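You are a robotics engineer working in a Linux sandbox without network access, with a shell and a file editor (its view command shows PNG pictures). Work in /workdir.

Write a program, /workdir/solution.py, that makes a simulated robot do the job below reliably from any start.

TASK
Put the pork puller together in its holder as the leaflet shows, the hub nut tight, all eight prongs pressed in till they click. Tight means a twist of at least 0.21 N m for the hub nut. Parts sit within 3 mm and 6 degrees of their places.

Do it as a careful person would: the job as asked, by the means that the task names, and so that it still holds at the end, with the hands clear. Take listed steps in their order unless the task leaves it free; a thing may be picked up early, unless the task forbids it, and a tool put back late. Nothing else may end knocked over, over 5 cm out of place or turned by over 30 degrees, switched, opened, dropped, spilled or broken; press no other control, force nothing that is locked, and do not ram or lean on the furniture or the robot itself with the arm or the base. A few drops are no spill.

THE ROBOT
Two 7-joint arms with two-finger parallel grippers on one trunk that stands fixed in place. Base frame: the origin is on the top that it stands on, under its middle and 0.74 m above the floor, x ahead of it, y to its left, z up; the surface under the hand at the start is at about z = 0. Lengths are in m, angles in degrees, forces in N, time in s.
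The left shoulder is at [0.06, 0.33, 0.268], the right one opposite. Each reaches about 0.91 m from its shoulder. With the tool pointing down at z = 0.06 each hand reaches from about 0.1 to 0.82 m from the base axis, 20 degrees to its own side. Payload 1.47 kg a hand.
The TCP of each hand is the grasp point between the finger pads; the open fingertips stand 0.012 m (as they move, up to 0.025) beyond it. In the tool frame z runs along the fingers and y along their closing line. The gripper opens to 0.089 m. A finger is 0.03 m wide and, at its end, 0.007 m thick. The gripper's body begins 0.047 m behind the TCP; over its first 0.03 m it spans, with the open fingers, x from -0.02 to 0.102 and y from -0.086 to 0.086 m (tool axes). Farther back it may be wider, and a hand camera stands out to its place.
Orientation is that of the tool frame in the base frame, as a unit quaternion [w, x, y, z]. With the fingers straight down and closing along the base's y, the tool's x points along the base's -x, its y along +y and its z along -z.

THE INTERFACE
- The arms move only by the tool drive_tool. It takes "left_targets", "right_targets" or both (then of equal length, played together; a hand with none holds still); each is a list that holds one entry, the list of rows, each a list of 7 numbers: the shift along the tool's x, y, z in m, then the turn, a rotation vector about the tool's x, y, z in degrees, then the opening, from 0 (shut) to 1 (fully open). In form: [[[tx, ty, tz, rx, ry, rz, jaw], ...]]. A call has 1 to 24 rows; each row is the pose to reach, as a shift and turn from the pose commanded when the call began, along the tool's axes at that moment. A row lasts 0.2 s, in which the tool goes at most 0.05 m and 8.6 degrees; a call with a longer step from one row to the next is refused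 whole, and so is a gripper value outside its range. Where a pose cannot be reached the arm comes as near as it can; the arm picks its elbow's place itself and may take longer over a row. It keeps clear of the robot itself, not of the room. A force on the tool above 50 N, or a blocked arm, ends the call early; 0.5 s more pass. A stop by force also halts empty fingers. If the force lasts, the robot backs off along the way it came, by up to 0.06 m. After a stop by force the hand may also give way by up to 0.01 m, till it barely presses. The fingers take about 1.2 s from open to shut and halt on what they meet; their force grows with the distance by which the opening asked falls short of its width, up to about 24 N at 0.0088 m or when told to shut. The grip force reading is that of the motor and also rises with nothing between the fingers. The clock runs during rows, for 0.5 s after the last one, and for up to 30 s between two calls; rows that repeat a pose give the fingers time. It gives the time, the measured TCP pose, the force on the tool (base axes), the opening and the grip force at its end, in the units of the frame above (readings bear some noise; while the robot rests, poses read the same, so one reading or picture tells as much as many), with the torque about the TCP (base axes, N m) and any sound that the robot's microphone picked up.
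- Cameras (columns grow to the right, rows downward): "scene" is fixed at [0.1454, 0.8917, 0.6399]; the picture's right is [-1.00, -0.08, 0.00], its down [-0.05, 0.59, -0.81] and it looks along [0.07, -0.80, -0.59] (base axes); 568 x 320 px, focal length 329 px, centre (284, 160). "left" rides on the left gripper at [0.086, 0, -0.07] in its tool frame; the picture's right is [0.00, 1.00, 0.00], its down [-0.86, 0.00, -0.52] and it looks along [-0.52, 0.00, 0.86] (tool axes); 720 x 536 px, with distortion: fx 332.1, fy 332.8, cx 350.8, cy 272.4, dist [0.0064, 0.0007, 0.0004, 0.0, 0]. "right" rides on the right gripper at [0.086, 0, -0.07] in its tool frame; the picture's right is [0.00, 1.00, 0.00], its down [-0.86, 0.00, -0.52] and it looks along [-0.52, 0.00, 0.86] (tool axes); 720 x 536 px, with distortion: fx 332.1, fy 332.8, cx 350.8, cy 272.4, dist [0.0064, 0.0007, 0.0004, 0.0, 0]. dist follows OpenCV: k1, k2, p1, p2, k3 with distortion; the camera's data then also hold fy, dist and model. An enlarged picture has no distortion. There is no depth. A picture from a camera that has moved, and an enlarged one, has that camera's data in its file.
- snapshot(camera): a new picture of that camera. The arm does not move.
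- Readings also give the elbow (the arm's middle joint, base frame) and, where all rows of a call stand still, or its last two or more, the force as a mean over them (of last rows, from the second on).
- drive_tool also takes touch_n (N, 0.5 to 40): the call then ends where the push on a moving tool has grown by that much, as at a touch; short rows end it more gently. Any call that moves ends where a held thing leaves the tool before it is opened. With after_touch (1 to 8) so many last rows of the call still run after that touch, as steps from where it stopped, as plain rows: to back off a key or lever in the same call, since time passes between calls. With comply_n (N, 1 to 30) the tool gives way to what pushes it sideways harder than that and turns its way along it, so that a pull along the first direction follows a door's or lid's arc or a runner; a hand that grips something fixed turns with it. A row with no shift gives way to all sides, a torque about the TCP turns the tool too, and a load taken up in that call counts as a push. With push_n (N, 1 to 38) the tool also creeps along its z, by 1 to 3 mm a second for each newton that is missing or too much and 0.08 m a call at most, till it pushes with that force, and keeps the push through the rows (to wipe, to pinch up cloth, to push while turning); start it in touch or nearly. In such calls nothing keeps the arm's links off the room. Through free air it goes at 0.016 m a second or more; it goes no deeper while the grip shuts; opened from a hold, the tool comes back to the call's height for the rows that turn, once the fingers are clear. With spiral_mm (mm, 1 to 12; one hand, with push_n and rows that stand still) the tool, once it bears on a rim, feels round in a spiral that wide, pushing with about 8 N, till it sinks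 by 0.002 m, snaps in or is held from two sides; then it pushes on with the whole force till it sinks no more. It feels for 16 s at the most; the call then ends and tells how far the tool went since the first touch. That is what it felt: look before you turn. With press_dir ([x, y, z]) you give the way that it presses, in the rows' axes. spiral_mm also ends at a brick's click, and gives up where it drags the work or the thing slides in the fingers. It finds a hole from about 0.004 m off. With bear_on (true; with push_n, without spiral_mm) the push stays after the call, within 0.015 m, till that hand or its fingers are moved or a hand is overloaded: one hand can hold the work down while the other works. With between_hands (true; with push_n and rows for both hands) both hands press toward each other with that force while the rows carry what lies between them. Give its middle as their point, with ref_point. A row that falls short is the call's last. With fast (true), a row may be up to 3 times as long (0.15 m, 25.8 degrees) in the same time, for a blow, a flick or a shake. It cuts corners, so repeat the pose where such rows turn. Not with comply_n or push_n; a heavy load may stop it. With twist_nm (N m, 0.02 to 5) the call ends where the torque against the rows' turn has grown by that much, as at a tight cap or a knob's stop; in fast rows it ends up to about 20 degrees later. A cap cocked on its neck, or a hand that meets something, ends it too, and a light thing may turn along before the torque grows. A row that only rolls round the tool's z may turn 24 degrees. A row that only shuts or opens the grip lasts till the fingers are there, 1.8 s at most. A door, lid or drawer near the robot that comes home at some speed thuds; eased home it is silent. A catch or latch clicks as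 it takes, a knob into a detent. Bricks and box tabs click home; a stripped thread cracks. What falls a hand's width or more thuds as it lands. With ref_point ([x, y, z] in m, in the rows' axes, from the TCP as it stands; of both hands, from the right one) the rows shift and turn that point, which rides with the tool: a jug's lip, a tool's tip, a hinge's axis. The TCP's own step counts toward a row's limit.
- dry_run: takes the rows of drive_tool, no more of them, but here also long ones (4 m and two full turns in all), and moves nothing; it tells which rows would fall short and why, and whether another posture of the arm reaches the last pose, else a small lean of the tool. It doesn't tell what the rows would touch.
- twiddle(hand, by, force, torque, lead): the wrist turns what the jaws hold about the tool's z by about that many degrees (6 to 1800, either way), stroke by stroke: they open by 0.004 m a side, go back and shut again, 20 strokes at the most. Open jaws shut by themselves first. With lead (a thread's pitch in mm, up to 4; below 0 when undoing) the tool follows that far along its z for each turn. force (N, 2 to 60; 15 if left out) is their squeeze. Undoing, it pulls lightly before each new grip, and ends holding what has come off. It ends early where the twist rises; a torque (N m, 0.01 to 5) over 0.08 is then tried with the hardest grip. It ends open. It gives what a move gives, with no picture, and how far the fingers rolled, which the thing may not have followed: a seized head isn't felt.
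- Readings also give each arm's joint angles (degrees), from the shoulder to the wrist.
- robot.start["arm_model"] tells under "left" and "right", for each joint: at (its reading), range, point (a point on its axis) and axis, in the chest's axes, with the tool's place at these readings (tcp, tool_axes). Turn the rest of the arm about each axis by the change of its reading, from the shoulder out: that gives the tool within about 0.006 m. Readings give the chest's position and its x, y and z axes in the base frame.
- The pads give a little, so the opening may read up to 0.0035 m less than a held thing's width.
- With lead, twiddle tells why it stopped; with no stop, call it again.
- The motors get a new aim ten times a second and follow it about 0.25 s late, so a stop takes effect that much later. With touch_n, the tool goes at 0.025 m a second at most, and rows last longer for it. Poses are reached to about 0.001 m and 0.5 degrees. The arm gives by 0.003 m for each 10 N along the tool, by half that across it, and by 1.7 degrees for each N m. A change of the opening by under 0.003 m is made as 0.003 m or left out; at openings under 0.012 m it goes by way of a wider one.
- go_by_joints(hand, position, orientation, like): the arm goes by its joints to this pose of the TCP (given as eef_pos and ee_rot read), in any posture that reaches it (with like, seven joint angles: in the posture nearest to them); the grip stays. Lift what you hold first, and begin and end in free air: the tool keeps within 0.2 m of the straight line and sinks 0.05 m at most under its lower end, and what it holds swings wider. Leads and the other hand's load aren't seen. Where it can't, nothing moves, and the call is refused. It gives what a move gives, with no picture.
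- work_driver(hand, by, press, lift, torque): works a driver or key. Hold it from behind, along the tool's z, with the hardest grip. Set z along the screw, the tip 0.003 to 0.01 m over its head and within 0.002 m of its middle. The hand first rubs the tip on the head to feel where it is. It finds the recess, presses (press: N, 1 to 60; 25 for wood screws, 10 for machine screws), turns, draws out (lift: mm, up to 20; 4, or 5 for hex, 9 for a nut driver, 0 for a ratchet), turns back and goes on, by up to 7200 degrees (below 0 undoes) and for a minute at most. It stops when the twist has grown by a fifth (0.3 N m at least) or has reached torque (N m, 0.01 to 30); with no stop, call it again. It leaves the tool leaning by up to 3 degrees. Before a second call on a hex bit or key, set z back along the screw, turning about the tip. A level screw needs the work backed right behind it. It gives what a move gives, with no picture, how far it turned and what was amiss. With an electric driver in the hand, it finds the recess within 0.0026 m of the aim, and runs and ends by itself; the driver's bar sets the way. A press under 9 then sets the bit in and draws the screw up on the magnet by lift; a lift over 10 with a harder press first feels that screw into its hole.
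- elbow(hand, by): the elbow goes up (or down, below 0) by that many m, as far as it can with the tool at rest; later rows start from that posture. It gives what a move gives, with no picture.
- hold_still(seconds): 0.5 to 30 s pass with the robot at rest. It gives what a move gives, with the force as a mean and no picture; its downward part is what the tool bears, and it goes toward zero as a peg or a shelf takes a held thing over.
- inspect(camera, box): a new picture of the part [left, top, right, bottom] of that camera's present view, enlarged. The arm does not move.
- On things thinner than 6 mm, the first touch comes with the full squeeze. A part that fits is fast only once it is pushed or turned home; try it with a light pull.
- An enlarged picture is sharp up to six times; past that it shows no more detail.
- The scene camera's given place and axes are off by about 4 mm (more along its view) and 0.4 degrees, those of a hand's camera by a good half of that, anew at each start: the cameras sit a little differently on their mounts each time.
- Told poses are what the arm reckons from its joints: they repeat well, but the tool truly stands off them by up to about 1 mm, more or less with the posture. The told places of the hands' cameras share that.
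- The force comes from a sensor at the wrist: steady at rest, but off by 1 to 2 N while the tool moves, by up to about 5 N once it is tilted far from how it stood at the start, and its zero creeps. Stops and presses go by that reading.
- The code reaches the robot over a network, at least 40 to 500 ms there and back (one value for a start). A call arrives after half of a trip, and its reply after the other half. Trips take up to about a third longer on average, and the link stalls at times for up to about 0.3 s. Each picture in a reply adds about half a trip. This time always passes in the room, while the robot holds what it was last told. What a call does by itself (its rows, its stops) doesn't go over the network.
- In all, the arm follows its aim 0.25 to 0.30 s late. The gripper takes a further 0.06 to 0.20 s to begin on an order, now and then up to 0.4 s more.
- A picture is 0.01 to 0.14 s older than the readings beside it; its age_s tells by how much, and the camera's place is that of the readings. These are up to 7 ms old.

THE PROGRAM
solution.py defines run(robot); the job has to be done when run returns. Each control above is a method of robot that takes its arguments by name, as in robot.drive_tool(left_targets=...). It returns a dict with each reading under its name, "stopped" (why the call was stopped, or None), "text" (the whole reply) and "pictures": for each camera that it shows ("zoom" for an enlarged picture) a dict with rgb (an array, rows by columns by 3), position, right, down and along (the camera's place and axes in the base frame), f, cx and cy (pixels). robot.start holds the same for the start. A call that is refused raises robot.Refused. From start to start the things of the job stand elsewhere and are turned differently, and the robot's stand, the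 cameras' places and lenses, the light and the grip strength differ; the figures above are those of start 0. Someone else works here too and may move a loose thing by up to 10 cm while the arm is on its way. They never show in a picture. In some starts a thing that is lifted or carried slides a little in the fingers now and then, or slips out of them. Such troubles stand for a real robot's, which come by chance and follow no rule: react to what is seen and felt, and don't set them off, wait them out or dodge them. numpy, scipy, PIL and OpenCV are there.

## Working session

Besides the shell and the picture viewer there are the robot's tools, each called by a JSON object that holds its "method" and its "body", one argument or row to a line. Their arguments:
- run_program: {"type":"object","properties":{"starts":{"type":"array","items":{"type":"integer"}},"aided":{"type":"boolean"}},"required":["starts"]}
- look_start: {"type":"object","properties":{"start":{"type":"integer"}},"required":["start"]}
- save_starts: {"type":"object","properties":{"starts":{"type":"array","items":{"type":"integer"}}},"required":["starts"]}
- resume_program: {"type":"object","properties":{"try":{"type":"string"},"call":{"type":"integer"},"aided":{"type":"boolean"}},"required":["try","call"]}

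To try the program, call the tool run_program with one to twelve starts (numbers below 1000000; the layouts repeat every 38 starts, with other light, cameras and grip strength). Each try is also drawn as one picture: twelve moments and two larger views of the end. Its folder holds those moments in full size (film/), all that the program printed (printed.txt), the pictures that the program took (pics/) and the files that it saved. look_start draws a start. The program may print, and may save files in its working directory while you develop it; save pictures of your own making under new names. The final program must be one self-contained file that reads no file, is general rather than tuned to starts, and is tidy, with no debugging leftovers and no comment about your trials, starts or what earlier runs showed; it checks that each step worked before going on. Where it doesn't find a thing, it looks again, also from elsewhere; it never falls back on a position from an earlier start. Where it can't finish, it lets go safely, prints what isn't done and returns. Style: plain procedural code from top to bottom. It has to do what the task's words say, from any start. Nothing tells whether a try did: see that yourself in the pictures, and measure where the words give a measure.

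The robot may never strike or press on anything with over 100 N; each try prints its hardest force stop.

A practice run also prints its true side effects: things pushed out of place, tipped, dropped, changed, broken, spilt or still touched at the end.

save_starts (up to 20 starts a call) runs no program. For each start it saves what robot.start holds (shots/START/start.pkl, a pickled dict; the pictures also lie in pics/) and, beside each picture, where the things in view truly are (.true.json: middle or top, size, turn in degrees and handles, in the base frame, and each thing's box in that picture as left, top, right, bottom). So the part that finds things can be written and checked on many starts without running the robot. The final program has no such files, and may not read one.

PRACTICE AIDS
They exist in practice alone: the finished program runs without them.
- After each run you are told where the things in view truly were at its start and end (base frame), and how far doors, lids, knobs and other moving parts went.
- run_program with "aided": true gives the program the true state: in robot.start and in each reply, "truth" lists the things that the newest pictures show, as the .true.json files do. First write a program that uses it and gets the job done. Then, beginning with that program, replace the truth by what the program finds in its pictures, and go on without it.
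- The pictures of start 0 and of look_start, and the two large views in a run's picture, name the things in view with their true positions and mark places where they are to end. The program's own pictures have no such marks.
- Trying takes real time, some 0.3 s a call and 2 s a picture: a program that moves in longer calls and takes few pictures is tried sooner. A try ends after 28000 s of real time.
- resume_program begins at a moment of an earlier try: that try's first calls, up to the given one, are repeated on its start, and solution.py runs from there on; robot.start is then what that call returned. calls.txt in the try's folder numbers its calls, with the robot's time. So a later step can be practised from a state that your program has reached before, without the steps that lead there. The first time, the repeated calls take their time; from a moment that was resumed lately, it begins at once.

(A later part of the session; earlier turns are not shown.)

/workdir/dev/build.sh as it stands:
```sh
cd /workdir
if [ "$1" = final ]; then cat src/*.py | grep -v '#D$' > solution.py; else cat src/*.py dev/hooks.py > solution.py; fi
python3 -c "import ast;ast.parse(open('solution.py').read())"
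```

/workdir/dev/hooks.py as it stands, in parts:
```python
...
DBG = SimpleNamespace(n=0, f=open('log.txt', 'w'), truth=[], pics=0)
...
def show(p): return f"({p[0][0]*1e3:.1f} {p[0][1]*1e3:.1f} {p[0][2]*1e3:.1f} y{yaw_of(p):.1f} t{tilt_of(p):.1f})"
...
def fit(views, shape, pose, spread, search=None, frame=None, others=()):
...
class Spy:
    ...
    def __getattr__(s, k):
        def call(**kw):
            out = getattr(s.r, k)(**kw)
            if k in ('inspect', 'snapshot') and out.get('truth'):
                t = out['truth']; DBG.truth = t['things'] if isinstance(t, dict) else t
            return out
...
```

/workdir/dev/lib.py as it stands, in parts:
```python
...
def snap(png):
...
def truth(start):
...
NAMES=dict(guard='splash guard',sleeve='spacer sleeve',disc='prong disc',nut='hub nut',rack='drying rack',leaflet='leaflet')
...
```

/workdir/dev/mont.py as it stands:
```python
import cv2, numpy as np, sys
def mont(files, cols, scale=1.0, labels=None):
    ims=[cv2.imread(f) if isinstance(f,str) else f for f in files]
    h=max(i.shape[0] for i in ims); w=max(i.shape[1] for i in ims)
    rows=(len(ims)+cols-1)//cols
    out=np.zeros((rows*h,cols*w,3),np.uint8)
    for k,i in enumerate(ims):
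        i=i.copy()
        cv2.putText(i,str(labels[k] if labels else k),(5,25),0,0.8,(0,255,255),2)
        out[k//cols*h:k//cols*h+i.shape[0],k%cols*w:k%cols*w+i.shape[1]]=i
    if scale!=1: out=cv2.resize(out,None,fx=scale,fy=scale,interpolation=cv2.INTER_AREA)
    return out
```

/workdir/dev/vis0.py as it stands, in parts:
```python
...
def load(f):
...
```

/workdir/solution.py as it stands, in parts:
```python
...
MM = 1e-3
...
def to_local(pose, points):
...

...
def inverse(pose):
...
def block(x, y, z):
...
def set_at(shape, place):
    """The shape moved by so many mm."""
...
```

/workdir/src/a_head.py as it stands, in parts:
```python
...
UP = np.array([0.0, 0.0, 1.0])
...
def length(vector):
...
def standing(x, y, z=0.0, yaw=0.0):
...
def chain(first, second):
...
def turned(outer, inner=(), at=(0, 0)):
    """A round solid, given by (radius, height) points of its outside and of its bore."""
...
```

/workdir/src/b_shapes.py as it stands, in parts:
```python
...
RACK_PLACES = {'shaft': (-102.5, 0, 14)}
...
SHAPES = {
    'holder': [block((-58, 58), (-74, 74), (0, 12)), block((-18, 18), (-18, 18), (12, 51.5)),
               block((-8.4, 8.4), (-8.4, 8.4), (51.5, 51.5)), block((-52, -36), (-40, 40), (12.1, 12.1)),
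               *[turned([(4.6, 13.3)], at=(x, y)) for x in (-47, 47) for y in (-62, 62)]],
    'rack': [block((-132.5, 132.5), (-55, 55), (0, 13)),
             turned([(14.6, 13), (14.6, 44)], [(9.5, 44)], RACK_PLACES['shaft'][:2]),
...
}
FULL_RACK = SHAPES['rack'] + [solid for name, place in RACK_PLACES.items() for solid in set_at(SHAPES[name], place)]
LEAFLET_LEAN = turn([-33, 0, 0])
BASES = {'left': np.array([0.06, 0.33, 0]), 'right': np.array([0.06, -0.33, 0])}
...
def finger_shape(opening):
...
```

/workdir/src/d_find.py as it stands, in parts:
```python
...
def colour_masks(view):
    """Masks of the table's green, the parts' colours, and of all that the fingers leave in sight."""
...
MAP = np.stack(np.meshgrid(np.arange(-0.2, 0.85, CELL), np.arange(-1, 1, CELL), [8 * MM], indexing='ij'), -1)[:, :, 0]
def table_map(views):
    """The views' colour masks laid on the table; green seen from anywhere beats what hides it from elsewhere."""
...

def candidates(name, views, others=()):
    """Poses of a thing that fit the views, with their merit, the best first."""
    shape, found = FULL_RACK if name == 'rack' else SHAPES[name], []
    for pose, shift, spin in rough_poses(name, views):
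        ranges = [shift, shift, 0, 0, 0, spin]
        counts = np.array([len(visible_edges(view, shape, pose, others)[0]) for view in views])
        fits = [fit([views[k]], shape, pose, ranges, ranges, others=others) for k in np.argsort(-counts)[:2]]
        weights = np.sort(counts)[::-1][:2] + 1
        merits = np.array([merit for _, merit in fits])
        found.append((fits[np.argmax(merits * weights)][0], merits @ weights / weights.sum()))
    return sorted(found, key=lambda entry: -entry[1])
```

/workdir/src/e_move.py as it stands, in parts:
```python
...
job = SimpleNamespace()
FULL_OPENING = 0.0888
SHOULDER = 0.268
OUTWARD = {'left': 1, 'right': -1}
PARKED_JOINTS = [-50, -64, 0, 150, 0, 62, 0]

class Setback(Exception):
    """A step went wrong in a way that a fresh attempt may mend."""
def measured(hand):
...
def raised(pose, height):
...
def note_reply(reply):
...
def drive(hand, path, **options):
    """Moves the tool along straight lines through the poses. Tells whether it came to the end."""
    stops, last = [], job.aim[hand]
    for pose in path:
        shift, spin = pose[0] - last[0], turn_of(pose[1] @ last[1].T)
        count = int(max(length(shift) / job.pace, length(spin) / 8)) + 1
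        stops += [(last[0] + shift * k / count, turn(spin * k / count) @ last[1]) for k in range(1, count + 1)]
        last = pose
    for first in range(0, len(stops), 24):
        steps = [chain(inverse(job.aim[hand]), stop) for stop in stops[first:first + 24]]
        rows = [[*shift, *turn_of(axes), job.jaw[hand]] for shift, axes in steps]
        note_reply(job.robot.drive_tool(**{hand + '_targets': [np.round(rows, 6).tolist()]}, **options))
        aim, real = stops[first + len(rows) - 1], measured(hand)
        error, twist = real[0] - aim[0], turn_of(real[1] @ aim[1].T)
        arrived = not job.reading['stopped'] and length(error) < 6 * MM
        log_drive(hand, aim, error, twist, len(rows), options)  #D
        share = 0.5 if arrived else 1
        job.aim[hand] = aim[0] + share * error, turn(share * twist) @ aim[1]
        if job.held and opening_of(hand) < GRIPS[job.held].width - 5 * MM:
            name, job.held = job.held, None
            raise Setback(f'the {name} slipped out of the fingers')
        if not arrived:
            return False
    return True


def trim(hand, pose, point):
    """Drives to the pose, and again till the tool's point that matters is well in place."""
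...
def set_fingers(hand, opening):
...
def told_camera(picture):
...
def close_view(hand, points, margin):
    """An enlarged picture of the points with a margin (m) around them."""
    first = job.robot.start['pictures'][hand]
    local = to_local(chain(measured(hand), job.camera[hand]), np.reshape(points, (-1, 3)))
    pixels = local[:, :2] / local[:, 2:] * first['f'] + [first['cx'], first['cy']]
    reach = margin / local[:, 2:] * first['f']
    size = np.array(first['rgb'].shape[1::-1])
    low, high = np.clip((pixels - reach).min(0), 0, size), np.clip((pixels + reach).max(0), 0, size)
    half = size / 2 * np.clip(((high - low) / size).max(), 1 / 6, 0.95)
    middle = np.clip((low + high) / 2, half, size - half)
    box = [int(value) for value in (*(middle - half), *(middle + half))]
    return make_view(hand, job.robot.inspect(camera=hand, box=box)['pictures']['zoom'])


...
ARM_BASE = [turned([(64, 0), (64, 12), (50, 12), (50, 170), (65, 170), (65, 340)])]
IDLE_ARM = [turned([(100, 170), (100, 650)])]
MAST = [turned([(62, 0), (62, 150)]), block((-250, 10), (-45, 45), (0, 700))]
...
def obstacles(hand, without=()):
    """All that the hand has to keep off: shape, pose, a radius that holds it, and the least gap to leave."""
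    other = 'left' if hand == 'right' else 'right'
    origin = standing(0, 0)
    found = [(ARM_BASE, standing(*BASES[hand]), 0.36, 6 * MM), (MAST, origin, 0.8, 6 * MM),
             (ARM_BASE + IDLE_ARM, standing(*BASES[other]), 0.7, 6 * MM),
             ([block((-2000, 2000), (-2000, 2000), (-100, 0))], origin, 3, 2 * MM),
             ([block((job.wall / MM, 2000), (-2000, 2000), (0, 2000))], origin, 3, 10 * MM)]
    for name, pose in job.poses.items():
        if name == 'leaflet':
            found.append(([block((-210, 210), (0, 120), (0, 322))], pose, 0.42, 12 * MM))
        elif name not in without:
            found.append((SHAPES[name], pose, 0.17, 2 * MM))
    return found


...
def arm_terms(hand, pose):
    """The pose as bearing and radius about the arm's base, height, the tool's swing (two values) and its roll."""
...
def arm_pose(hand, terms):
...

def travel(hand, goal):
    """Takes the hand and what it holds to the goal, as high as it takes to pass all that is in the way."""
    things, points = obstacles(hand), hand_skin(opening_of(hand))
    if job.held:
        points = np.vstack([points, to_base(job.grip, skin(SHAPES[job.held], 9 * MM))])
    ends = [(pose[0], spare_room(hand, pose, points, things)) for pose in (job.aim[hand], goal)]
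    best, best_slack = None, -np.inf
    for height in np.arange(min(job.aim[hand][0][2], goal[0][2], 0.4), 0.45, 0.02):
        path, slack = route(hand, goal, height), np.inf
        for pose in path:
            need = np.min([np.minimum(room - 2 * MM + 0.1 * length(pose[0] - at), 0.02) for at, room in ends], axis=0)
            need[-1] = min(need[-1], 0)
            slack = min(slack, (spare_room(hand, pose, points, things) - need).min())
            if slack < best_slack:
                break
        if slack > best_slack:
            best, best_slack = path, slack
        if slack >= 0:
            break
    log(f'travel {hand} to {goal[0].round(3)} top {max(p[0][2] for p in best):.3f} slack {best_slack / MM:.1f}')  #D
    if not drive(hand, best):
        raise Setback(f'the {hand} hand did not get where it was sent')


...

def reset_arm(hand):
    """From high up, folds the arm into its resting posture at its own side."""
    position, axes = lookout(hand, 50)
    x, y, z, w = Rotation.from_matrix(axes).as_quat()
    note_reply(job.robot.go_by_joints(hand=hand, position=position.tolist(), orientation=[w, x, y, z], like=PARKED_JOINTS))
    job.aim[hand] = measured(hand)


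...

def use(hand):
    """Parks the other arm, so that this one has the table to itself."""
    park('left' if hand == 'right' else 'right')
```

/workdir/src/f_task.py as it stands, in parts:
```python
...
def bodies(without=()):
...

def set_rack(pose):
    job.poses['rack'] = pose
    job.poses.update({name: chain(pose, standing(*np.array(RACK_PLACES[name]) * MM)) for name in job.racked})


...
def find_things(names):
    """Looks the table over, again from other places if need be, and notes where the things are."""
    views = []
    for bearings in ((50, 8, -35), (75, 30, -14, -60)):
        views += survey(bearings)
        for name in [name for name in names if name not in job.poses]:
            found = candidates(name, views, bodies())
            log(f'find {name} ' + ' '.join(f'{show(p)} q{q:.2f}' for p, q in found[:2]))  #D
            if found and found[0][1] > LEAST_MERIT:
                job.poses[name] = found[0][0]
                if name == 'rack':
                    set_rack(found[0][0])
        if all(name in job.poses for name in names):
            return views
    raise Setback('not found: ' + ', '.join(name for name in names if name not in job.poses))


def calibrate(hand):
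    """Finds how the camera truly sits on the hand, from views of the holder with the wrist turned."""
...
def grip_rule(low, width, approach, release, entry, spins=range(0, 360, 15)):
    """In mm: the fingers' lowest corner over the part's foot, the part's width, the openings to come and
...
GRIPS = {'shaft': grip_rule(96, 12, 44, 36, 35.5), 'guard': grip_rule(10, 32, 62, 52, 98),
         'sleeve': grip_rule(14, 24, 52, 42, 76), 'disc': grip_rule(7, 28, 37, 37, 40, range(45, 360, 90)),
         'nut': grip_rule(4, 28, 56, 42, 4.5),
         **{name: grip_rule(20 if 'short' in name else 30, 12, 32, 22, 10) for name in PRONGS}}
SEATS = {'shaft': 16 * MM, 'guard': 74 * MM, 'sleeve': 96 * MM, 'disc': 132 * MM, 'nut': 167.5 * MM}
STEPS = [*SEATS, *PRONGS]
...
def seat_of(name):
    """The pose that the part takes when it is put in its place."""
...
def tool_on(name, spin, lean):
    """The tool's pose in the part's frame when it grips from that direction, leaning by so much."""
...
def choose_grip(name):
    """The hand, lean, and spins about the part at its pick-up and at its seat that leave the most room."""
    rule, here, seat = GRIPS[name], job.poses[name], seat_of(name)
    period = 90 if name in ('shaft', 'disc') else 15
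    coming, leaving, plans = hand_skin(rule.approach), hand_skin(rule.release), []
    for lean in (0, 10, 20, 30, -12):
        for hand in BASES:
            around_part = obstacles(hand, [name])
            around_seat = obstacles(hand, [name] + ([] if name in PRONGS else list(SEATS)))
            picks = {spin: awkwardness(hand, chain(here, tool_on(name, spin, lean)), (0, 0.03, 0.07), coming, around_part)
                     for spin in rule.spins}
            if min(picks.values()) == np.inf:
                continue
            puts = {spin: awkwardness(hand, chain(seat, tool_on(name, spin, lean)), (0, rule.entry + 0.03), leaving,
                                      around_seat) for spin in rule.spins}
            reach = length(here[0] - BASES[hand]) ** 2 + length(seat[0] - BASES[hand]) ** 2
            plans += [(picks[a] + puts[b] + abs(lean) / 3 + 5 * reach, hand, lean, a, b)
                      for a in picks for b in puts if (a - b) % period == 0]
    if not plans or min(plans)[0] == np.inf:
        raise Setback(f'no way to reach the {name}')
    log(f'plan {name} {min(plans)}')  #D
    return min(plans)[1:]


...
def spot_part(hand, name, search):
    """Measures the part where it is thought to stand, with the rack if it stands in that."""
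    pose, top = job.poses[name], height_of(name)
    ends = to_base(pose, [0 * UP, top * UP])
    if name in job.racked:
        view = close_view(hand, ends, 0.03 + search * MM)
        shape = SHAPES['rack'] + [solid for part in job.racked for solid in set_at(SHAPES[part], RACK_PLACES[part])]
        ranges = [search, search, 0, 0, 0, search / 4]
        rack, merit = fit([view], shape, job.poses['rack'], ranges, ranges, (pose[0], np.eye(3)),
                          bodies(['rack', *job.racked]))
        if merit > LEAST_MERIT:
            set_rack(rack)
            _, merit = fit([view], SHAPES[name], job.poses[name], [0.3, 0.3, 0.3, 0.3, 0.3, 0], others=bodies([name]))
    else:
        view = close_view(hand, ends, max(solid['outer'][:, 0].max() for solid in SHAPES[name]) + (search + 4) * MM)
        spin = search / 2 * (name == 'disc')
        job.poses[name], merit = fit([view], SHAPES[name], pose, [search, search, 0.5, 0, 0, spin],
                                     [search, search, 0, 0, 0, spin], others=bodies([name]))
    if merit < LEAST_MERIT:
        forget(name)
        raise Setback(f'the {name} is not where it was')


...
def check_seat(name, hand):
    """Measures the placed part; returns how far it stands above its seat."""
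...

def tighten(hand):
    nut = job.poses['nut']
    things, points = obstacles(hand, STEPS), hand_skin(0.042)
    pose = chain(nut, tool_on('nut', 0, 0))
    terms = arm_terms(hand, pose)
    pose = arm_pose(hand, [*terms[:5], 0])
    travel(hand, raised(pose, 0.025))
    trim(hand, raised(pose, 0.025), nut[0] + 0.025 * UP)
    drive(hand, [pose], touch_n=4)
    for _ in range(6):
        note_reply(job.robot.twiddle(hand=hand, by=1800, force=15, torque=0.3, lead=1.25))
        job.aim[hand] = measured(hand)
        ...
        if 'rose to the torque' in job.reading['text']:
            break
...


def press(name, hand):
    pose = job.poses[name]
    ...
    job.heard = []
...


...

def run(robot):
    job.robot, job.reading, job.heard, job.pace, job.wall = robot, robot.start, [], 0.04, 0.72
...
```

```bash
cd /workdir; cat runs/015_start1/printed.txt | cut -c1-2500
```

```text
{'left': {'at': [63.1, -46.81, -35.02, 126.79, -24.77, 93.92, -144.36], 'range': [[-175.0, 175.0], [-116.0, 118.0], [-175.0, 175.0], [-3.0, 181.0], [-175.0, 175.0], [-95.0, 178.0], [-175.0, 175.0]], 'point': [[0.06, 0.33, 0.0], [0.06, 0.33, 0.0], [-0.0367, 0.5205, 0.2006], [0.0035, 0.5079, 0.2319], [0.2962, 0.3379, 0.3255], [0.2962, 0.3379, 0.3255], [0.3579, 0.2935, 0.2285]], 'axis': [[0.0, 0.0, -1.0], [0.8918, 0.4525, 0.0], [0.3299, -0.6502, -0.6844], [0.5526, 0.7208, -0.4184], [-0.8105, 0.5817, -0.0684], [0.5831, 0.8124, -0.0005], [0.0002, 0.0005, 1.0]], 'slides': [False, False, False, False, False, False, False], 'tcp': [0.3579, 0.2935, 0.0787], 'tool_axes': [[-1.0, 0.0005, 0.0002], [0.0005, 1.0, -0.0005], [-0.0002, -0.0005, -1.0]]}, 'right': {'at': [37.5, -10.85, 1.78, 116.73, 0.34, 74.11, -140.83], 'range': [[-175.0, 175.0], [-116.0, 118.0], [-175.0, 175.0], [-3.0, 181.0], [-175.0, 175.0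], [-95.0, 178.0], [-175.0, 175.0]], 'point': [[0.06, -0.33, 0.0], [0.06, -0.33, 0.0], [0.0162, -0.3636, 0.2878], [0.0561, -0.3309, 0.2977], [0.3277, -0.1092, 0.2785], [0.3277, -0.1092, 0.2785], [0.3867, -0.0612, 0.1815]], 'axis': [[0.0, 0.0, 1.0], [-0.6088, 0.7933, 0.0], [-0.1493, -0.1146, 0.9821], [-0.6327, 0.7744, -0.0058], [0.7458, 0.6073, -0.2737], [-0.6315, 0.7754, -0.0002], [0.0003, 0.0, -1.0]], 'slides': [False, False, False, False, False, False, False], 'tcp': [0.3867, -0.0612, 0.0317], 'tool_axes': [[-1.0, 0.0002, -0.0003], [0.0002, 1.0, 0.0], [0.0003, 0.0, -1.0]]}}
right [-52.0, -11.0, -2.6, 105.3, -0.3, 85.5, 0.4] [0.055, -0.3281, 0.5661]
0.14 0 0.25 -40 True [30.4, -34.6, 38.5, 137.7, 21.6, 72.2, -60.0] [-0.0709, 0.3689, 0.533] (139.0 0.5 247.8 y-116.7 t179.7) 18.7
   elbow [49.5, -28.7, 23.1, 138.4, 11.6, 69.1, -50.7] [-0.0191, 0.391, 0.548] (139.5 0.8 247.6 y-116.5 t179.6) 20.3 chest axes: [[1.0, 0.0, 0.0], [0.0, 1.0, 0.0], [0.0, 0.0, 1.0]] None
    every row is in reach
0.27 0.15 0.25 0 True [23.3, -41.8, 13.7, 147.8, 9.7, 73.4, -9.5] [-0.089, 0.3809, 0.52] (269.5 150.4 249.3 y-40.2 t179.8) 24.0
   elbow [23.3, -41.7, 13.7, 147.7, 9.6, 73.4, -9.5] [-0.089, 0.3811, 0.5208] (269.5 150.4 249.1 y-40.4 t179.9) 25.3 chest axes: [[1.0, 0.0, 0.0], [0.0, 1.0, 0.0], [0.0, 0.0, 1.0]] None
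    every row is in reach
0.124 -0.073 0.21 -46 True [49.4, -12.1, 30.1, 131.3, 7.0, 59.6, -51.5] [0.0289, 0.3259, 0.564] (123.5 -72.5 208.7 y-126.8 t179.8) 29.8
   elbow [49.4, -12.2, 30.0, 131.3, 7.0, 59.6, -51.5] [0.0289, 0.3259, 0.564] (123.8 -72.3 209.1 y-126.8 t179.9) 31.1 chest axes: [[1.0, 0.0, 0.0], [0.0, 1.0, 0.0], [0.0, 0.0, 1.0]] None
    every row is in reach
0.27 0.15 0.25 90 True [7.3, -45.5, 25.9, 147.0, 18.9, 76.2, 70.6] [-0.1181, 0.33, 0.507] (269.8 149.6 249.8 y49.2 t179.9) 38.7
   elbow [28.0, -40.9, 10.0, 147.6, 6.9, 73.0, 82.6] [-0.079, 0.3941, 0.523] (270.3 149.7 250.0 y49.0 t179.9) 40.3 chest axes: [[1.0, 0.0, 0.0], [0.0, 1.0, 0.0], [0.0, 0.0, 1.0]] None
    every row is in reach
0.2 0.6 0.21 -90 True [8.8, -63.8, -54.1, 145.1, -46.8, 86.5, -46.3] [-0.1799, 0.4101, 0.425] (200.6 599.9 210.3 y-27.4 t179.9) 51.1
   elbow [-43.7, -33.9, -16.8, 149.3, -10.4, 63.8, -80.7] [-0.0382, 0.257, 0.5389] (200.4 599.6 210.1 y-27.5 t179.9) 53.1 chest axes: [[1.0, 0.0, 0.0], [0.0, 1.0, 0.0], [0.0, 0.0, 1.0]] None
    every row is in reach
0.2 0.2 0.21 0 True [0.4, -73.7, 30.8, 162.2, 29.1, 89.0, -33.7] [-0.209, 0.3051, 0.3942] (199.9 199.8 209.4 y-43.1 t179.6) 61.7
   elbow [24.6, -64.5, 14.2, 163.8, 12.9, 80.4, -14.4] [-0.166, 0.4191, 0.44] (200.0 200.3 209.9 y-43.1 t179.8) 63.3 chest axes: [[1.0, -0.0001, 0.0], [0.0001, 1.0, 0.0], [0.0, 0.0, 1.0]] None
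    every row is in reach
0.2 -0.2 0.21 0 False [36.1, 16.4, 43.7, 97.5, -11.9, 70.9, 8.4] [0.1352, 0.231, 0.5381] (205.8 -187.9 250.9 y-74.1 t179.8) 67.7
   elbow [36.0, 16.3, 43.7, 97.7, -11.8, 70.8, 8.4] [0.135, 0.2311, 0.539] (206.1 -187.5 250.9 y-74.1 t180.0) 69.0 chest axes: [[1.0, 0.0, 0.0], [0.0, 1.0, 0.0], [0.0, 0.0, 1.0]] None
    every row is in reach
0.3 0.3 0.21 130 True [-13.4, -49.5, 17.4, 157.8, 14.0, 71.2, 116.3] [-0.122, 0.271, 0.496] (300.9 299.9 208.4 y122.9 t179.7) 77.3
   elbow [-3.9, -48.1, 9.3, 158.1, 7.5, 70.0, 122.6] [-0.1229, 0.3091, 0.5022] (300.7 300.3 208.8 y122.9 t179.8) 78.7 chest axes: [[1.0, 0.0, 0.0], [0.0, 1.0, 0.0], [0.0, 0.0, 1.0]] None
    every row is in reach
```

```bash
cd /workdir; python3 - <<'EOF'
import re
p='src/e_move.py'; s=open(p).read()
s=s.replace("IDLE_ARM = [turned([(100, 170), (100, 650)])]","IDLE_ARM = [turned([(135, 120), (135, 650)])]")
open(p,'w').write(s)
EOF
ls dev; cat > dev/plans.py <<'EOF'
import sys
exec(open('/workdir/dev/lib.py').read())
for f in ('e_move','f_task'): exec(open(f'/workdir/src/{f}.py').read())
LOG=[]
def log(s): LOG.append(s)
def setup(start):
    T=truth(start)
    job.wall=0.72; job.poses={}; job.racked=list(RACK_PLACES); job.mishaps=[]
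    for k,n in NAMES.items():
        if n not in T: print(start,'missing',n); continue
        c=T[n]['centre']; job.poses[k]=standing(c[0],c[1],0,T[n]['yaw'])
    l=job.poses['leaflet']; job.poses['leaflet']=(l[0]-l[1][:,1]*0.087,l[1]@LEAFLET_LEAN)
    set_rack(job.poses['rack'])
    return T
if __name__=='__main__':
    print(truth(1).keys()); print(json.load(open('/workdir/shots/1/pics/000_scene.true.json')).keys())
    print({k:v for k,v in json.load(open('/workdir/shots/1/pics/000_scene.true.json')).items() if k!='things'})
EOF
python3 dev/plans.py; grep -n "holder" dev/d5.py dev/*.py | head
```

```text
base.py
build.sh
d1.py
d2.py
d3.py
d4.py
d5.py
d6.py
dims.py
holder0.py
holder1.py
hooks.py
kin.py
lib.py
m0.png
m1.png
m2.png
mont.py
pr.sh
probe1.py
sv.py
vis0.py
dict_keys(['drive shaft', 'splash guard', 'spacer sleeve', 'prong disc', 'hub nut', 'long prong', 'leaflet', 'drying rack'])
dict_keys(['time_s', 'things'])
{'time_s': 0.0}
dev/d5.py:5:    for n in ('leaflet','holder','rack','guard','disc','sleeve','nut'):
dev/d5.py:13:        if n=='holder': out+=f'| holder {p[0][0]:.2f} {p[0][1]:.2f} y{yaw_of(p):.0f} q{q:.2f}/{C[1][1]:.2f}/{nxt:.2f} '
dev/d3.py:26:def holder(g):
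dev/d3.py:29:do(range(0,20),holder,[57,72,12,18,50,8.3,44,8,40,4.5,13.3,47,62],standing(.2705,.0502,0,0),1,2,'007')
dev/d5.py:5:    for n in ('leaflet','holder','rack','guard','disc','sleeve','nut'):
dev/d5.py:13:        if n=='holder': out+=f'| holder {p[0][0]:.2f} {p[0][1]:.2f} y{yaw_of(p):.0f} q{q:.2f}/{C[1][1]:.2f}/{nxt:.2f} '
```

```bash
cd /workdir; cat > dev/holders.py <<'EOF'
exec(open('/workdir/dev/plans.py').read().split("if __name__")[0])
H={}
for s in range(38):
    setup(s)
    V=[snap(f'/workdir/shots/{s}/pics/000_{c}.png') for c in ('scene','left','right')]
    for v in V: v.screens=[(finger_shape(0.0888),v.tcp)] if 'scene' not in v.name else []; v.masks=colour_masks(v)
    best=(None,0)
    for y in np.arange(-0.28,0.3,0.02):
      for x in (0.23,0.26):
        if min(length(np.array([x,y])-p[0][:2]) for p in job.poses.values())<0.08: continue
        l=table_map(V) if best[0] is None else l
        m=(abs(MAP[...,0]-x)<0.055)&(abs(MAP[...,1]-y)<0.07)
        sc=(l['grey']-l['green'])[m].mean()
        if best[0] is None or sc>best[1]: best=((x,y),sc)
    p,q=fit(V[:1],SHAPES['holder'],standing(*best[0]),[30,30,0,0,0,0],[30,30,0,0,0,0])
    H[s]=p[0][:2].round(3).tolist(); print(s,best,H[s],round(q,2),job.poses['rack'][0][:2])
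json.dump(H,open('/workdir/dev/holders.json','w'))
EOF
python3 dev/holders.py 2>&1 | sed 's/np.float64//g' | cut -c1-150
```

```text
0 ((0.26, (0.04000000000000026)), np.float32(0.6707982)) [0.283, 0.039] 0.65 [ 0.28 -0.23]
1 ((0.26, (0.14000000000000035)), np.float32(0.8131128)) [0.27, 0.147] 0.61 [ 0.16 -0.1 ]
2 ((0.26, (-0.24)), np.float32(0.8996724)) [0.265, -0.255] 0.17 [ 0.24 -0.5 ]
3 missing prong disc
3 ((0.26, (0.16000000000000036)), np.float32(0.8124732)) [0.272, 0.158] 0.68 [ 0.35 -0.09]
4 ((0.26, (-0.24)), np.float32(0.7840759)) [0.275, -0.248] 0.51 [ 0.18 -0.52]
5 ((0.26, (0.060000000000000275)), np.float32(0.9867725)) [0.289, 0.056] 0.07 [ 0.2  -0.49]
6 ((0.26, (-0.05999999999999983)), np.float32(0.8710945)) [0.266, -0.053] 0.77 [ 0.37 -0.27]
7 ((0.23, (2.220446049250313e-16)), np.float32(0.6598632)) [0.21, -0.004] 0.72 [ 0.31 -0.22]
8 ((0.26, (-0.15999999999999992)), np.float32(0.89723295)) [0.27, -0.15] 0.5 [ 0.25 -0.46]
9 ((0.23, (-0.05999999999999983)), np.float32(0.85214174)) [0.222, -0.052] 0.76 [ 0.34 -0.3 ]
10 ((0.26, (-0.039999999999999813)), np.float32(0.82674205)) [0.273, -0.042] 0.68 [ 0.23 -0.3 ]
11 missing drying rack
Traceback (most recent call last):
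  File "/workdir/dev/holders.py", line 4, in <module>
    setup(s)
    ~~~~~^^^
  File "<string>", line 13, in setup
KeyError: 'rack'
```

```bash
cd /workdir; python3 - <<'EOF'
p='dev/plans.py'; s=open(p).read()
s=s.replace("    set_rack(job.poses['rack'])","    if 'rack' in job.poses: set_rack(job.poses['rack'])").replace("    l=job.poses['leaflet']; job.poses['leaflet']=","    l=job.poses.get('leaflet',standing(0.6,0,0,-90)); job.poses['leaflet']=")
s=s.split("if __name__")[0]+'''if __name__=='__main__':
    H=json.load(open('/workdir/dev/holders.json'))
    for s in map(int,sys.argv[1:]) if sys.argv[1:] else range(38):
        setup(s); job.poses['holder']=standing(*H[str(s)]); job.tip=job.poses['holder'][0]+UP*0.172; out=f'{s} H{H[str(s)]} '; t=time.process_time()
        for name in STEPS:
            if name not in job.poses: out+='| ? '; job.poses[name]=seat_of(name); continue
            try:
                hand,lean,a,b=choose_grip(name); cost=float(LOG[-1].split('float64(')[1].split(')')[0])
                out+=f'|{name[0]}{name[-1]} {hand[0].upper()}{cost:.0f}'+(f' l{lean}' if lean else '')
            except Setback as e: out+=f'| {name} NONE {job.poses[name][0][:2]}'; a=b=0
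            job.poses[name]=chain(seat_of(name),standing(0,0,0,b-a))
            if name in job.racked: job.racked.remove(name)
        print(out,f'{time.process_time()-t:.0f}s',flush=True)
'''
open(p,'w').write(s)
p='dev/holders.py'; s=open(p).read()
s=s.replace(",job.poses['rack'][0][:2])",")")
open(p,'w').write(s)
EOF
python3 dev/holders.py > /dev/null; (python3 dev/plans.py $(seq 0 18) > /tmp/p1.txt &  python3 dev/plans.py $(seq 19 37) > /tmp/p2.txt; wait); cat /tmp/p1.txt /tmp/p2.txt
```

```text
0 H[0.283, 0.039] |st R1|gd L4|se L3|dc L14 l20|nt L8|s1 R18|s2 R24 l-12|s3 R31 l-12|s4 R32 l20|l1 R11|l2 R11|l3 R12|l4 R14 l10 25s
1 H[0.27, 0.147] |st L1|gd L7 l10|se L3|dc L7|nt L7|s1 L19|s2 R22 l-12|s3 R29 l-12|s4 R40 l20|l1 L11|l2 L11|l3 L12|l4 R15 l10 23s
2 H[0.265, -0.255] |st R4 l10|gd R4|se R3|dc R13 l10|nt R7|s1 R25 l-12|s2 R21|s3 R19|s4 R16 l10|l1 R12|l2 R10|l3 R10|l4 R11 20s
3 missing prong disc
3 H[0.272, 0.158] |st L1|gd L6 l10|se L3| ? |nt L7|s1 R19|s2 L20|s3 R20|s4 L18|l1 L12|l2 L12|l3 L12|l4 R11 29s
4 H[0.275, -0.248] |st R4 l10|gd R3|se R3|dc R8|nt R7|s1 R32 l-12|s2 R23 l-12|s3 R19|s4 R16 l10|l1 R17 l-12|l2 R10|l3 R10|l4 R10 20s
5 H[0.289, 0.056] |st R4 l10|gd L4|se R9|dc R9| nut NONE [ 0.33 -0.01]|s1 R39 l20|s2 R23 l-12|s3 R21|s4 R17 l10|l1 R18 l-12|l2 R11|l3 R11|l4 R11 17s
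6 H[0.266, -0.053] |st R1|gd R6|se R3|dc L7|nt L8|s1 R19|s2 R20|s3 R21|s4 R18|l1 R11|l2 R11|l3 R11|l4 R11 29s
7 H[0.21, -0.004] |st R1|gd L12 l20|se L3|dc L8|nt L7|s1 R19|s2 R20|s3 R22|s4 R18|l1 R11|l2 R11|l3 R12|l4 R11 29s
8 H[0.27, -0.15] |st R4 l10|gd R4|se L3|dc L11 l10|nt L8|s1 R30 l-12|s2 R24 l10|s3 R20|s4 R16|l1 R15|l2 R11|l3 R11|l4 R10 19s
9 H[0.222, -0.052] |st R1|gd L4|se L8 l10|dc L14 l20|nt L8|s1 R19|s2 R20|s3 R22|s4 R18|l1 R11|l2 R11|l3 R11|l4 R11 23s
10 H[0.273, -0.042] |st R1|gd R4|se L3|dc L14 l20|nt L8|s1 R33 l20|s2 R42 l30|s3 R44 l30|s4 R29 l20|l1 L14|l2 R16 l10|l3 R18 l10|l4 R14 l10 19s
11 missing drying rack
11 H[0.227, -0.099] | ? |gd R4|se L3|dc L11 l10|nt R8| ? | ? | ? | ? | ? | ? | ? | ?  5s
12 missing spacer sleeve
12 H[0.27, -0.144] |st R1|gd R4| ? |dc L14 l20|nt R8|s1 R32 l20|s2 R36 l10|s3 R28 l-12|s4 R18 l-12|l1 R11|l2 R12|l3 R11|l4 R10 17s
13 missing drying rack
13 H[0.2, -0.08] | ? |gd R4|se L4|dc L14 l20|nt L8| ? | ? | ? | ? | ? | ? | ? | ?  4s
14 H[0.268, 0.249] |st L1|gd L6 l10|se L3|dc L7|nt L8|s1 L18|s2 L19|s3 L19|s4 L17|l1 L11|l2 L11|l3 L11|l4 L11 24s
15 H[0.213, 0.21] |st L2|gd L6 l10|se L7|dc L11 l10|nt L7|s1 L18|s2 L19|s3 L22 l-12|s4 L19|l1 L11|l2 L11|l3 L11|l4 L11 26s
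16 H[0.276, 0.246] |st L1|gd L6 l10|se L8 l10|dc L8|nt L15 l10|s1 R19|s2 L19|s3 L20|s4 R21 l-12|l1 L11|l2 L11|l3 L12|l4 L16 l10 23s
17 missing drying rack
17 H[0.249, 0.205] | ? |gd L18 l30|se L3|dc L7|nt L8| ? | ? | ? | ? | ? | ? | ? | ?  3s
18 H[0.266, 0.242] |st L1|gd L6 l10|se L3|dc L7|nt L7|s1 L19|s2 L19|s3 L20|s4 L17 l10|l1 L11|l2 L11|l3 L11|l4 L11 24s
19 H[0.222, 0.193] |st L1|gd L6 l10|se L3|dc L10 l10|nt L7|s1 L19|s2 L21|s3 R21|s4 R23 l10|l1 L11|l2 L11|l3 R11|l4 L12 25s
20 H[0.276, -0.088] |st R1|gd L4|se R4|dc L8|nt R8|s1 R19|s2 R20|s3 R21|s4 R16 l-12|l1 R11|l2 R11|l3 R11|l4 R11 23s
21 H[0.273, 0.259] |st L1|gd L3|se L12 l30|dc L7|nt L8|s1 L19|s2 L24|s3 L25|s4 L19|l1 L11|l2 L11|l3 L11|l4 L11 23s
22 H[0.268, 0.25] |st L1|gd L6 l10|se L3|dc L7|nt L12 l10|s1 L18|s2 L19|s3 L20|s4 L17|l1 L11|l2 L11|l3 L11|l4 L11 27s
23 missing drying rack
23 H[0.28, -0.053] | ? |gd L4|se R3|dc L16 l20|nt L8| ? | ? | ? | ? | ? | ? | ? | ?  4s
24 H[0.263, -0.045] |st R1|gd L4|se L4|dc L11 l10|nt L8|s1 R18|s2 R21|s3 R22|s4 R20|l1 R11|l2 R11|l3 R11|l4 R11 23s
25 missing prong disc
25 H[0.268, 0.144] |st L1|gd L4|se L5| ? |nt L8|s1 L19|s2 L20 l-12|s3 R27 l-12|s4 R28 l30|l1 L11|l2 L11|l3 L13|l4 R16 l10 23s
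26 H[0.269, -0.04] |st R1|gd L4|se R7|dc L14 l20|nt L10|s1 L22|s2 R21|s3 R20|s4 R17 l10|l1 R11|l2 R11|l3 R11|l4 R11 24s
27 H[0.264, 0.145] |st L1|gd L8 l10|se L3|dc L10 l10|nt L7|s1 R18|s2 L21 l-12|s3 R30 l20|s4 R27 l30|l1 R11|l2 R12|l3 R16 l10|l4 R20 l20 24s
28 H[0.219, -0.208] |st R1|gd R7 l10|se R4|dc R8|nt R12|s1 R19|s2 R20|s3 R20|s4 R17 l10|l1 R11|l2 R11|l3 R11|l4 R11 20s
29 missing prong disc
29 H[0.267, 0.148] |st L2|gd L4|se L20 l30| ? |nt L7|s1 R19|s2 L20|s3 R20|s4 R18 l-12|l1 R12|l2 L12|l3 R12|l4 R11 25s
30 H[0.266, -0.041] |st R1|gd L4|se L4|dc L7|nt L8|s1 R18|s2 R22|s3 L26 l-12|s4 R24 l-12|l1 R11|l2 R11|l3 R11|l4 R11 25s
31 H[0.272, 0.255] |st L1|gd L3|se L3|dc L7|nt L7|s1 L19|s2 L22|s3 L20|s4 L17|l1 L11|l2 L11|l3 L11|l4 L11 23s
32 H[0.273, 0.153] |st L1|gd L8 l10|se L3|dc L7|nt L7|s1 R18|s2 L21|s3 L25|s4 R41 l-12|l1 L11|l2 R11|l3 L13|l4 R19 l10 24s
33 H[0.274, -0.055] |st R4 l10|gd L4|se L3|dc L8|nt L14 l20|s1 R37 l20|s2 R38 l-12|s3 R24 l-12|s4 R18 l10|l1 L17|l2 R16 l-12|l3 R11|l4 R11 20s
34 H[0.247, -0.2] |st R3|gd R3|se R4|dc L13 l10|nt R8|s1 R25 l-12|s2 R25 l10|s3 R20|s4 R16 l10|l1 R11|l2 R11|l3 R10|l4 R10 19s
35 H[0.271, 0.038] |st R2|gd R6|se L3|dc L10 l10|nt L10|s1 R19|s2 R21|s3 L21|s4 R18 l-12|l1 R11|l2 R12|l3 R12|l4 R11 27s
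36 H[0.272, -0.244] |st R4 l10|gd R3|se R3|dc R8|nt R9|s1 R26 l10|s2 R20|s3 R19|s4 R16|l1 R17 l10|l2 R11|l3 R10|l4 R10 19s
37 missing hub nut
37 H[0.244, 0.133] |st R2|gd L4|se L3|dc L7| ? |s1 R19|s2 R21|s3 R20|s4 R20|l1 R12|l2 R12|l3 R12|l4 R12 19s
```

```bash
cd /workdir; python3 - <<'EOF'
p='src/e_move.py'; s=open(p).read()
s=s.replace('''    first = job.robot.start['pictures'][hand]
    local = to_local(chain(measured(hand), job.camera[hand]), np.reshape(points, (-1, 3)))
    pixels = local[:, :2] / local[:, 2:] * first['f'] + [first['cx'], first['cy']]
    reach = margin / local[:, 2:] * first['f']
    size = np.array(first['rgb'].shape[1::-1])
''','''    mount, focal, centre, size = job.camera[hand]
    local = to_local(chain(measured(hand), mount), np.reshape(points, (-1, 3)))
    pixels, reach = local[:, :2] / local[:, 2:] * focal + centre, margin / local[:, 2:] * focal
''')
s=s.replace('''([block((job.wall / MM, 2000), (-2000, 2000), (0, 2000))], origin, 3, 10 * MM)]''','''([block((720, 2000), (-2000, 2000), (0, 2000))], origin, 3, 10 * MM)]''')
s=s.replace("job.pace","PACE").replace("SHOULDER = 0.268\n","SHOULDER = 0.268\nPACE = 0.04\n")
s=s.replace('''def travel(hand, goal):
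    """Takes the hand and what it holds to the goal, as high as it takes to pass all that is in the way."""
''','''def clear_route(hand, goal):
    """The lowest route on which the hand and what it holds pass all that is in the way."""
''')
s=s.replace('''    if not drive(hand, best):
        raise Setback(f'the {hand} hand did not get where it was sent')
''','''    return best


def travel(hand, goal):
    """Takes the hand to the goal, and sets the elbow upright where it has sagged on the way."""
    for _ in range(2):
        arrived = drive(hand, clear_route(hand, goal))
        if not arrived and job.reading['stopped']:
            break
        if not arrived or abs(job.reading[hand + '_joint angles'][2]) > 30:
            note_reply(job.robot.elbow(hand=hand, by=0.2))
        if arrived:
            return
    job.mishaps.append((job.step, hand))
    raise Setback(f'the {hand} hand did not get where it was sent')
''')
s=s[:s.index("def reset_arm")]+'''def resting(hand):
    """A high pose at the arm's own side, with the elbow above the shoulder."""
    return arm_pose(hand, [55 * OUTWARD[hand], 0.42, 0.37, 0, 0, 0])


def reset_arm(hand):
    """From high up, brings the arm to its resting pose in its plain posture."""
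    position, axes = resting(hand)
    x, y, z, w = Rotation.from_matrix(axes).as_quat()
    note_reply(job.robot.go_by_joints(hand=hand, position=position.tolist(), orientation=[w, x, y, z], like=RESTING_JOINTS))
    job.aim[hand] = measured(hand)


def park(hand):
    if length(job.aim[hand][0] - resting(hand)[0]) > 0.02:
        travel(hand, resting(hand))
        if np.abs(np.subtract(job.reading[hand + '_joint angles'], RESTING_JOINTS)).max() > 15:
            reset_arm(hand)


def use(hand):
    """Parks the other arm, so that this one has the table to itself."""
    park('left' if hand == 'right' else 'right')
    job.hand = hand
'''
s=s.replace("PARKED_JOINTS = [-50, -64, 0, 150, 0, 62, 0]","RESTING_JOINTS = [-55, -11, 0, 105, 0, 85, 0]")
open(p,'w').write(s)

p='src/d_find.py'; s=open(p).read()
s=s.replace('''def candidates(name, views, others=()):''','''def candidates(name, shape, views, others=()):''').replace('''    shape, found = FULL_RACK if name == 'rack' else SHAPES[name], []
''','''    found = []
''')
open(p,'w').write(s)
p='src/b_shapes.py'; s=open(p).read()
s=s.replace('''FULL_RACK = SHAPES['rack'] + [solid for name, place in RACK_PLACES.items() for solid in set_at(SHAPES[name], place)]
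''','')
open(p,'w').write(s)

p='src/f_task.py'; s=open(p).read()
s=s.replace('''def set_rack(pose):''','''def loaded_rack():
    return SHAPES['rack'] + [solid for name in job.racked for solid in set_at(SHAPES[name], RACK_PLACES[name])]


def set_rack(pose):''')
s=s.replace("found = candidates(name, views, bodies())","found = candidates(name, loaded_rack() if name == 'rack' else SHAPES[name], views, bodies())")
s=s.replace('''        shape = SHAPES['rack'] + [solid for part in job.racked for solid in set_at(SHAPES[part], RACK_PLACES[part])]
''','').replace("fit([view], shape, job.poses['rack']","fit([view], loaded_rack(), job.poses['rack']")
s=s.replace("'disc': grip_rule(7, 28","'disc': grip_rule(11, 28").replace("grip_rule(4, 28, 56, 42, 4.5)","grip_rule(4, 28, 56, 42, 9.5)").replace("'nut': 167.5 * MM","'nut': 162.5 * MM")
s=s.replace("plans += [(picks[a] + puts[b] + abs(lean) / 3 + 5 * reach, hand, lean, a, b)","cost = abs(lean) / 3 + 5 * reach + 20 * job.mishaps.count((name, hand))\n            plans += [(picks[a] + puts[b] + cost, hand, lean, a, b)")
a=s.index("def tighten(hand):"); b=s.index("def press(name, hand):")
s=s[:a]+'''def onto_nut(hand):
    """Brings the open fingers round the nut, upright and with the wrist in the middle of its range."""
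    nut = job.poses['nut']
    pose = arm_pose(hand, [*arm_terms(hand, chain(nut, tool_on('nut', 0, 0)))[:5], 0])
    set_fingers(hand, GRIPS['nut'].release)
    travel(hand, raised(pose, 0.025))
    job.poses['nut'] = raised(nut, check_seat('nut', hand))
    pose = job.poses['nut'][0] + pose[0] - nut[0], pose[1]
    trim(hand, raised(pose, 0.025), job.poses['nut'][0] + 0.025 * UP)
    if not drive(hand, [pose], touch_n=4):
        raise Setback('the fingers met something on the way down to the nut')


def off_nut(hand):
    job.aim[hand] = measured(hand)
    set_fingers(hand, GRIPS['nut'].release)
    drive(hand, [raised(job.aim[hand], 0.03)])


def nut_twist(hand):
    """Turns the nut on with the hardest grip; returns the twist that it stands."""
    onto_nut(hand)
    set_fingers(hand, 0)
    before = job.reading[hand + '_wrist_torque'][2]
    rows = [[0, 0, 0, 0, 0, k, 0] for k in range(1, 21)]
    note_reply(job.robot.drive_tool(**{hand + '_targets': [rows]}, twist_nm=0.27))
    twist = job.reading[hand + '_wrist_torque'][2] - before
    log(f'   twist {before} {twist} {show(measured(hand))} {job.reading[hand + "_grip_force"]} {job.reading["stopped"]}')  #D
    off_nut(hand)
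    return twist


def tighten(hand):
    for _ in range(8):
        onto_nut(hand)
        note_reply(job.robot.twiddle(hand=hand, by=1800, force=15, torque=0.3, lead=1.25))
        log('   twiddle ' + job.reading['text'].split('fingers rolled')[-1].replace('\\n', ' ') + show(measured(hand)))  #D
        seated = bool(job.reading['stopped'])
        off_nut(hand)
        if seated and nut_twist(hand) > -9:
            break
    check_seat('disc', hand)


'''+s[b:]
s=s.replace("    use(hand)\n    job.hand = hand\n","    use(hand)\n")
a=s.index("def run(robot):")
s=s[:a]+'''def begin(robot):
    job.robot, job.reading, job.heard, job.mishaps = robot, robot.start, [], []
    job.poses, job.racked, job.calibrated, job.done = {}, list(RACK_PLACES), [], []
    job.held = job.hand = job.step = None
    job.offset = {hand: np.zeros(3) for hand in BASES}
    job.mount_error = {hand: standing(0, 0) for hand in BASES}
    job.jaw = {hand: 1 for hand in BASES}
    job.aim = {hand: measured(hand) for hand in BASES}
    job.camera = {}
    for hand in BASES:
        picture = robot.start['pictures'][hand]
        job.camera[hand] = (chain(inverse(measured(hand)), told_camera(picture)), picture['f'],
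                            (picture['cx'], picture['cy']), np.array(picture['rgb'].shape[1::-1]))
        drive(hand, [raised(job.aim[hand], 0.38 - job.aim[hand][0][2])])
    for hand in BASES:
        reset_arm(hand)
    find_things(['leaflet', 'holder', 'rack', 'guard', 'disc', 'sleeve', 'nut'])
    calibrate('right')
    calibrate('left')


def run(robot):
    begin(robot)
    for name in [name for name in STEPS if name not in job.done]:
        job.step = name
        for attempt in range(4):
            try:
                fit_part(name)
                job.done.append(name)
                break
            except Setback as trouble:
                print(trouble)
                log(f'SETBACK {trouble}')  #D
                if job.held:
                    return
                drive(job.hand, [raised(job.aim[job.hand], 0.06)])
        else:
            return
    for hand in BASES:
        park(hand)
'''
open(p,'w').write(s)

p='dev/hooks.py'; s=open(p).read()
s=s.replace("pics=0)","pics=0, calls=0, dumps=0, resume=None)")
s=s.replace("            out = getattr(s.r, k)(**kw)\n","            DBG.calls += 1\n            out = getattr(s.r, k)(**kw)\n")
s=s.replace("def run(robot):",'''def dump(tag):
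    DBG.dumps += 1
    state = {k: v for k, v in vars(job).items() if k not in ('robot', 'reading')}
    state['reading'] = {k: v for k, v in job.reading.items() if k not in ('pictures', 'truth')}
    pickle.dump((DBG.calls, state), open(f'state{DBG.dumps:02d}.pkl', 'wb'))
    log(f'=== {tag} state{DBG.dumps:02d} call {DBG.calls}')
_fit_part, _begin = fit_part, begin
def fit_part(name):
    dump(name); _fit_part(name)
def begin(robot):
    if DBG.resume is None: return _begin(robot)
    import base64
    DBG.calls, state = pickle.loads(base64.b64decode(DBG.resume))
    vars(job).update(state); job.robot = robot
def run(robot):''')
open(p,'w').write(s)
open('dev/res.sh','w').write('''# sh dev/res.sh RUNPREFIX STATENO [extra.py]
cd /workdir; sh dev/build.sh
python3 - "$@" <<'PY'
import sys,glob,pickle,base64
f=glob.glob(f'runs/{sys.argv[1]}*/state{int(sys.argv[2]):02d}.pkl')[0]; b=open(f,'rb').read()
open('solution.py','a').write(f"\\nDBG.resume = {base64.b64encode(b)!r}\\n"+(open(sys.argv[3]).read() if len(sys.argv)>3 else ''))
print(f,'call',pickle.loads(b)[0])
PY
''')
open('dev/lg.sh','w').write('''# sh dev/lg.sh RUNPREFIX [all]
for d in /workdir/runs/$1*; do echo "## $d"; if [ "$2" = all ]; then cat $d/log.txt; else grep -v "^\\[[0-9]*\\]       \\. " $d/log.txt | grep -v "\\] travel"; fi | sed 's/np.float64//g' | cut -c1-190; done
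''')
EOF
sh dev/build.sh
```

```text
(no output)
```

{"method": "run_program", "body": {
  "starts": [1,6],
  "aided": true
}}

```text
start 1: the program ran to its end; ended at 406 s after 176 calls; force stops 0; side effects: none; picture: runs/016_start1/film.png
truly, at the start (base frame, m): drive shaft middle [0.14, -0.003, 0.092], turned -78.0 degrees; splash guard middle [0.294, 0.345, 0.011], turned 153.0 degrees; spacer sleeve middle [0.417, 0.599, 0.018], turned 15.0 degrees; prong disc middle [0.214, 0.612, 0.012], turned -180.0 degrees; hub nut middle [0.441, 0.419, 0.009], turned 54.0 degrees; long prong middle [0.183, -0.061, 0.054], turned -78.0 degrees; long prong middle [0.192, -0.108, 0.054], turned -78.0 degrees; long prong middle [0.202, -0.155, 0.054], turned -78.0 degrees; long prong middle [0.211, -0.202, 0.054], turned -78.0 degrees; leaflet middle [0.592, 0.164, 0.133], turned -89.0 degrees; drying rack middle [0.161, -0.103, 0.022], turned -78.0 degrees
truly, at the end (base frame, m): drive shaft middle [0.27, 0.15, 0.094], turned -91.0 degrees; splash guard middle [0.27, 0.15, 0.085], turned 112.0 degrees; spacer sleeve middle [0.27, 0.15, 0.114], turned -62.0 degrees; prong disc middle [0.27, 0.149, 0.144], turned 90.0 degrees; hub nut middle [0.27, 0.15, 0.169], turned -36.0 degrees; long prong middle [0.183, -0.061, 0.054], turned -78.0 degrees; long prong middle [0.192, -0.108, 0.054], turned -78.0 degrees; long prong middle [0.202, -0.155, 0.054], turned -78.0 degrees; long prong middle [0.211, -0.202, 0.054], turned -78.0 degrees; short prong middle [0.124, -0.073, 0.043], turned -78.0 degrees; short prong middle [0.133, -0.12, 0.043], turned -78.0 degrees; short prong middle [0.143, -0.167, 0.043], turned -78.0 degrees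; short prong middle [0.153, -0.214, 0.043], turned -78.0 degrees; leaflet middle [0.592, 0.164, 0.133], turned -89.0 degrees
the fingers met something on the way down to the nut
the left hand did not get where it was sent
the left hand did not get where it was sent
the left hand did not get where it was sent

start 6: the program ran to its end; ended at 260 s after 166 calls; force stops 0; side effects: pl nut is still touched; picture: runs/016_start6/film.png
truly, at the start (base frame, m): drive shaft middle [0.398, -0.17, 0.092], turned -105.0 degrees; splash guard middle [0.173, 0.14, 0.011], turned -92.0 degrees; spacer sleeve middle [0.428, -0.044, 0.018], turned 128.0 degrees; prong disc middle [0.316, 0.335, 0.012], turned -69.0 degrees; hub nut middle [0.43, 0.151, 0.009], turned -149.0 degrees; long prong middle [0.411, -0.24, 0.054], turned -105.0 degrees; long prong middle [0.399, -0.287, 0.054], turned -105.0 degrees; long prong middle [0.386, -0.333, 0.054], turned -105.0 degrees; long prong middle [0.374, -0.379, 0.054], turned -105.0 degrees; short prong middle [0.353, -0.225, 0.043], turned -105.0 degrees; short prong middle [0.341, -0.271, 0.043], turned -105.0 degrees; short prong middle [0.328, -0.318, 0.043], turned -105.0 degrees; short prong middle [0.316, -0.364, 0.043], turned -105.0 degrees; drying rack middle [0.372, -0.269, 0.022], turned -105.0 degrees; leaflet middle [0.612, -0.005, 0.133], turned -97.0 degrees
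truly, at the end (base frame, m): drive shaft middle [0.27, -0.05, 0.094], turned -90.0 degrees; splash guard middle [0.27, -0.05, 0.085], turned -59.0 degrees; spacer sleeve middle [0.27, -0.05, 0.114], turned 142.0 degrees; prong disc middle [0.271, -0.05, 0.144], turned -90.0 degrees; hub nut middle [0.268, -0.045, 0.208], turned -179.0 degrees; long prong middle [0.411, -0.24, 0.054], turned -105.0 degrees; long prong middle [0.399, -0.287, 0.054], turned -105.0 degrees; long prong middle [0.386, -0.333, 0.054], turned -105.0 degrees; long prong middle [0.374, -0.379, 0.054], turned -105.0 degrees; short prong middle [0.353, -0.225, 0.043], turned -105.0 degrees; short prong middle [0.341, -0.271, 0.043], turned -105.0 degrees; short prong middle [0.328, -0.318, 0.043], turned -105.0 degrees; short prong middle [0.316, -0.364, 0.043], turned -105.0 degrees; drying rack middle [0.372, -0.269, 0.022], turned -105.0 degrees; leaflet middle [0.612, -0.005, 0.133], turned -97.0 degrees
the nut does not go in
```

```bash
cd /workdir; ls runs | tail -3; for d in runs/016*; do tail -1 $d/log.txt; cat $d/printed.txt; done
```

```text
015_start1
016_start1
016_start6
[406] end real 328s cpu 31s
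the fingers met something on the way down to the nut
the left hand did not get where it was sent
the left hand did not get where it was sent
the left hand did not get where it was sent
[260] end real 232s cpu 30s
the nut does not go in
```

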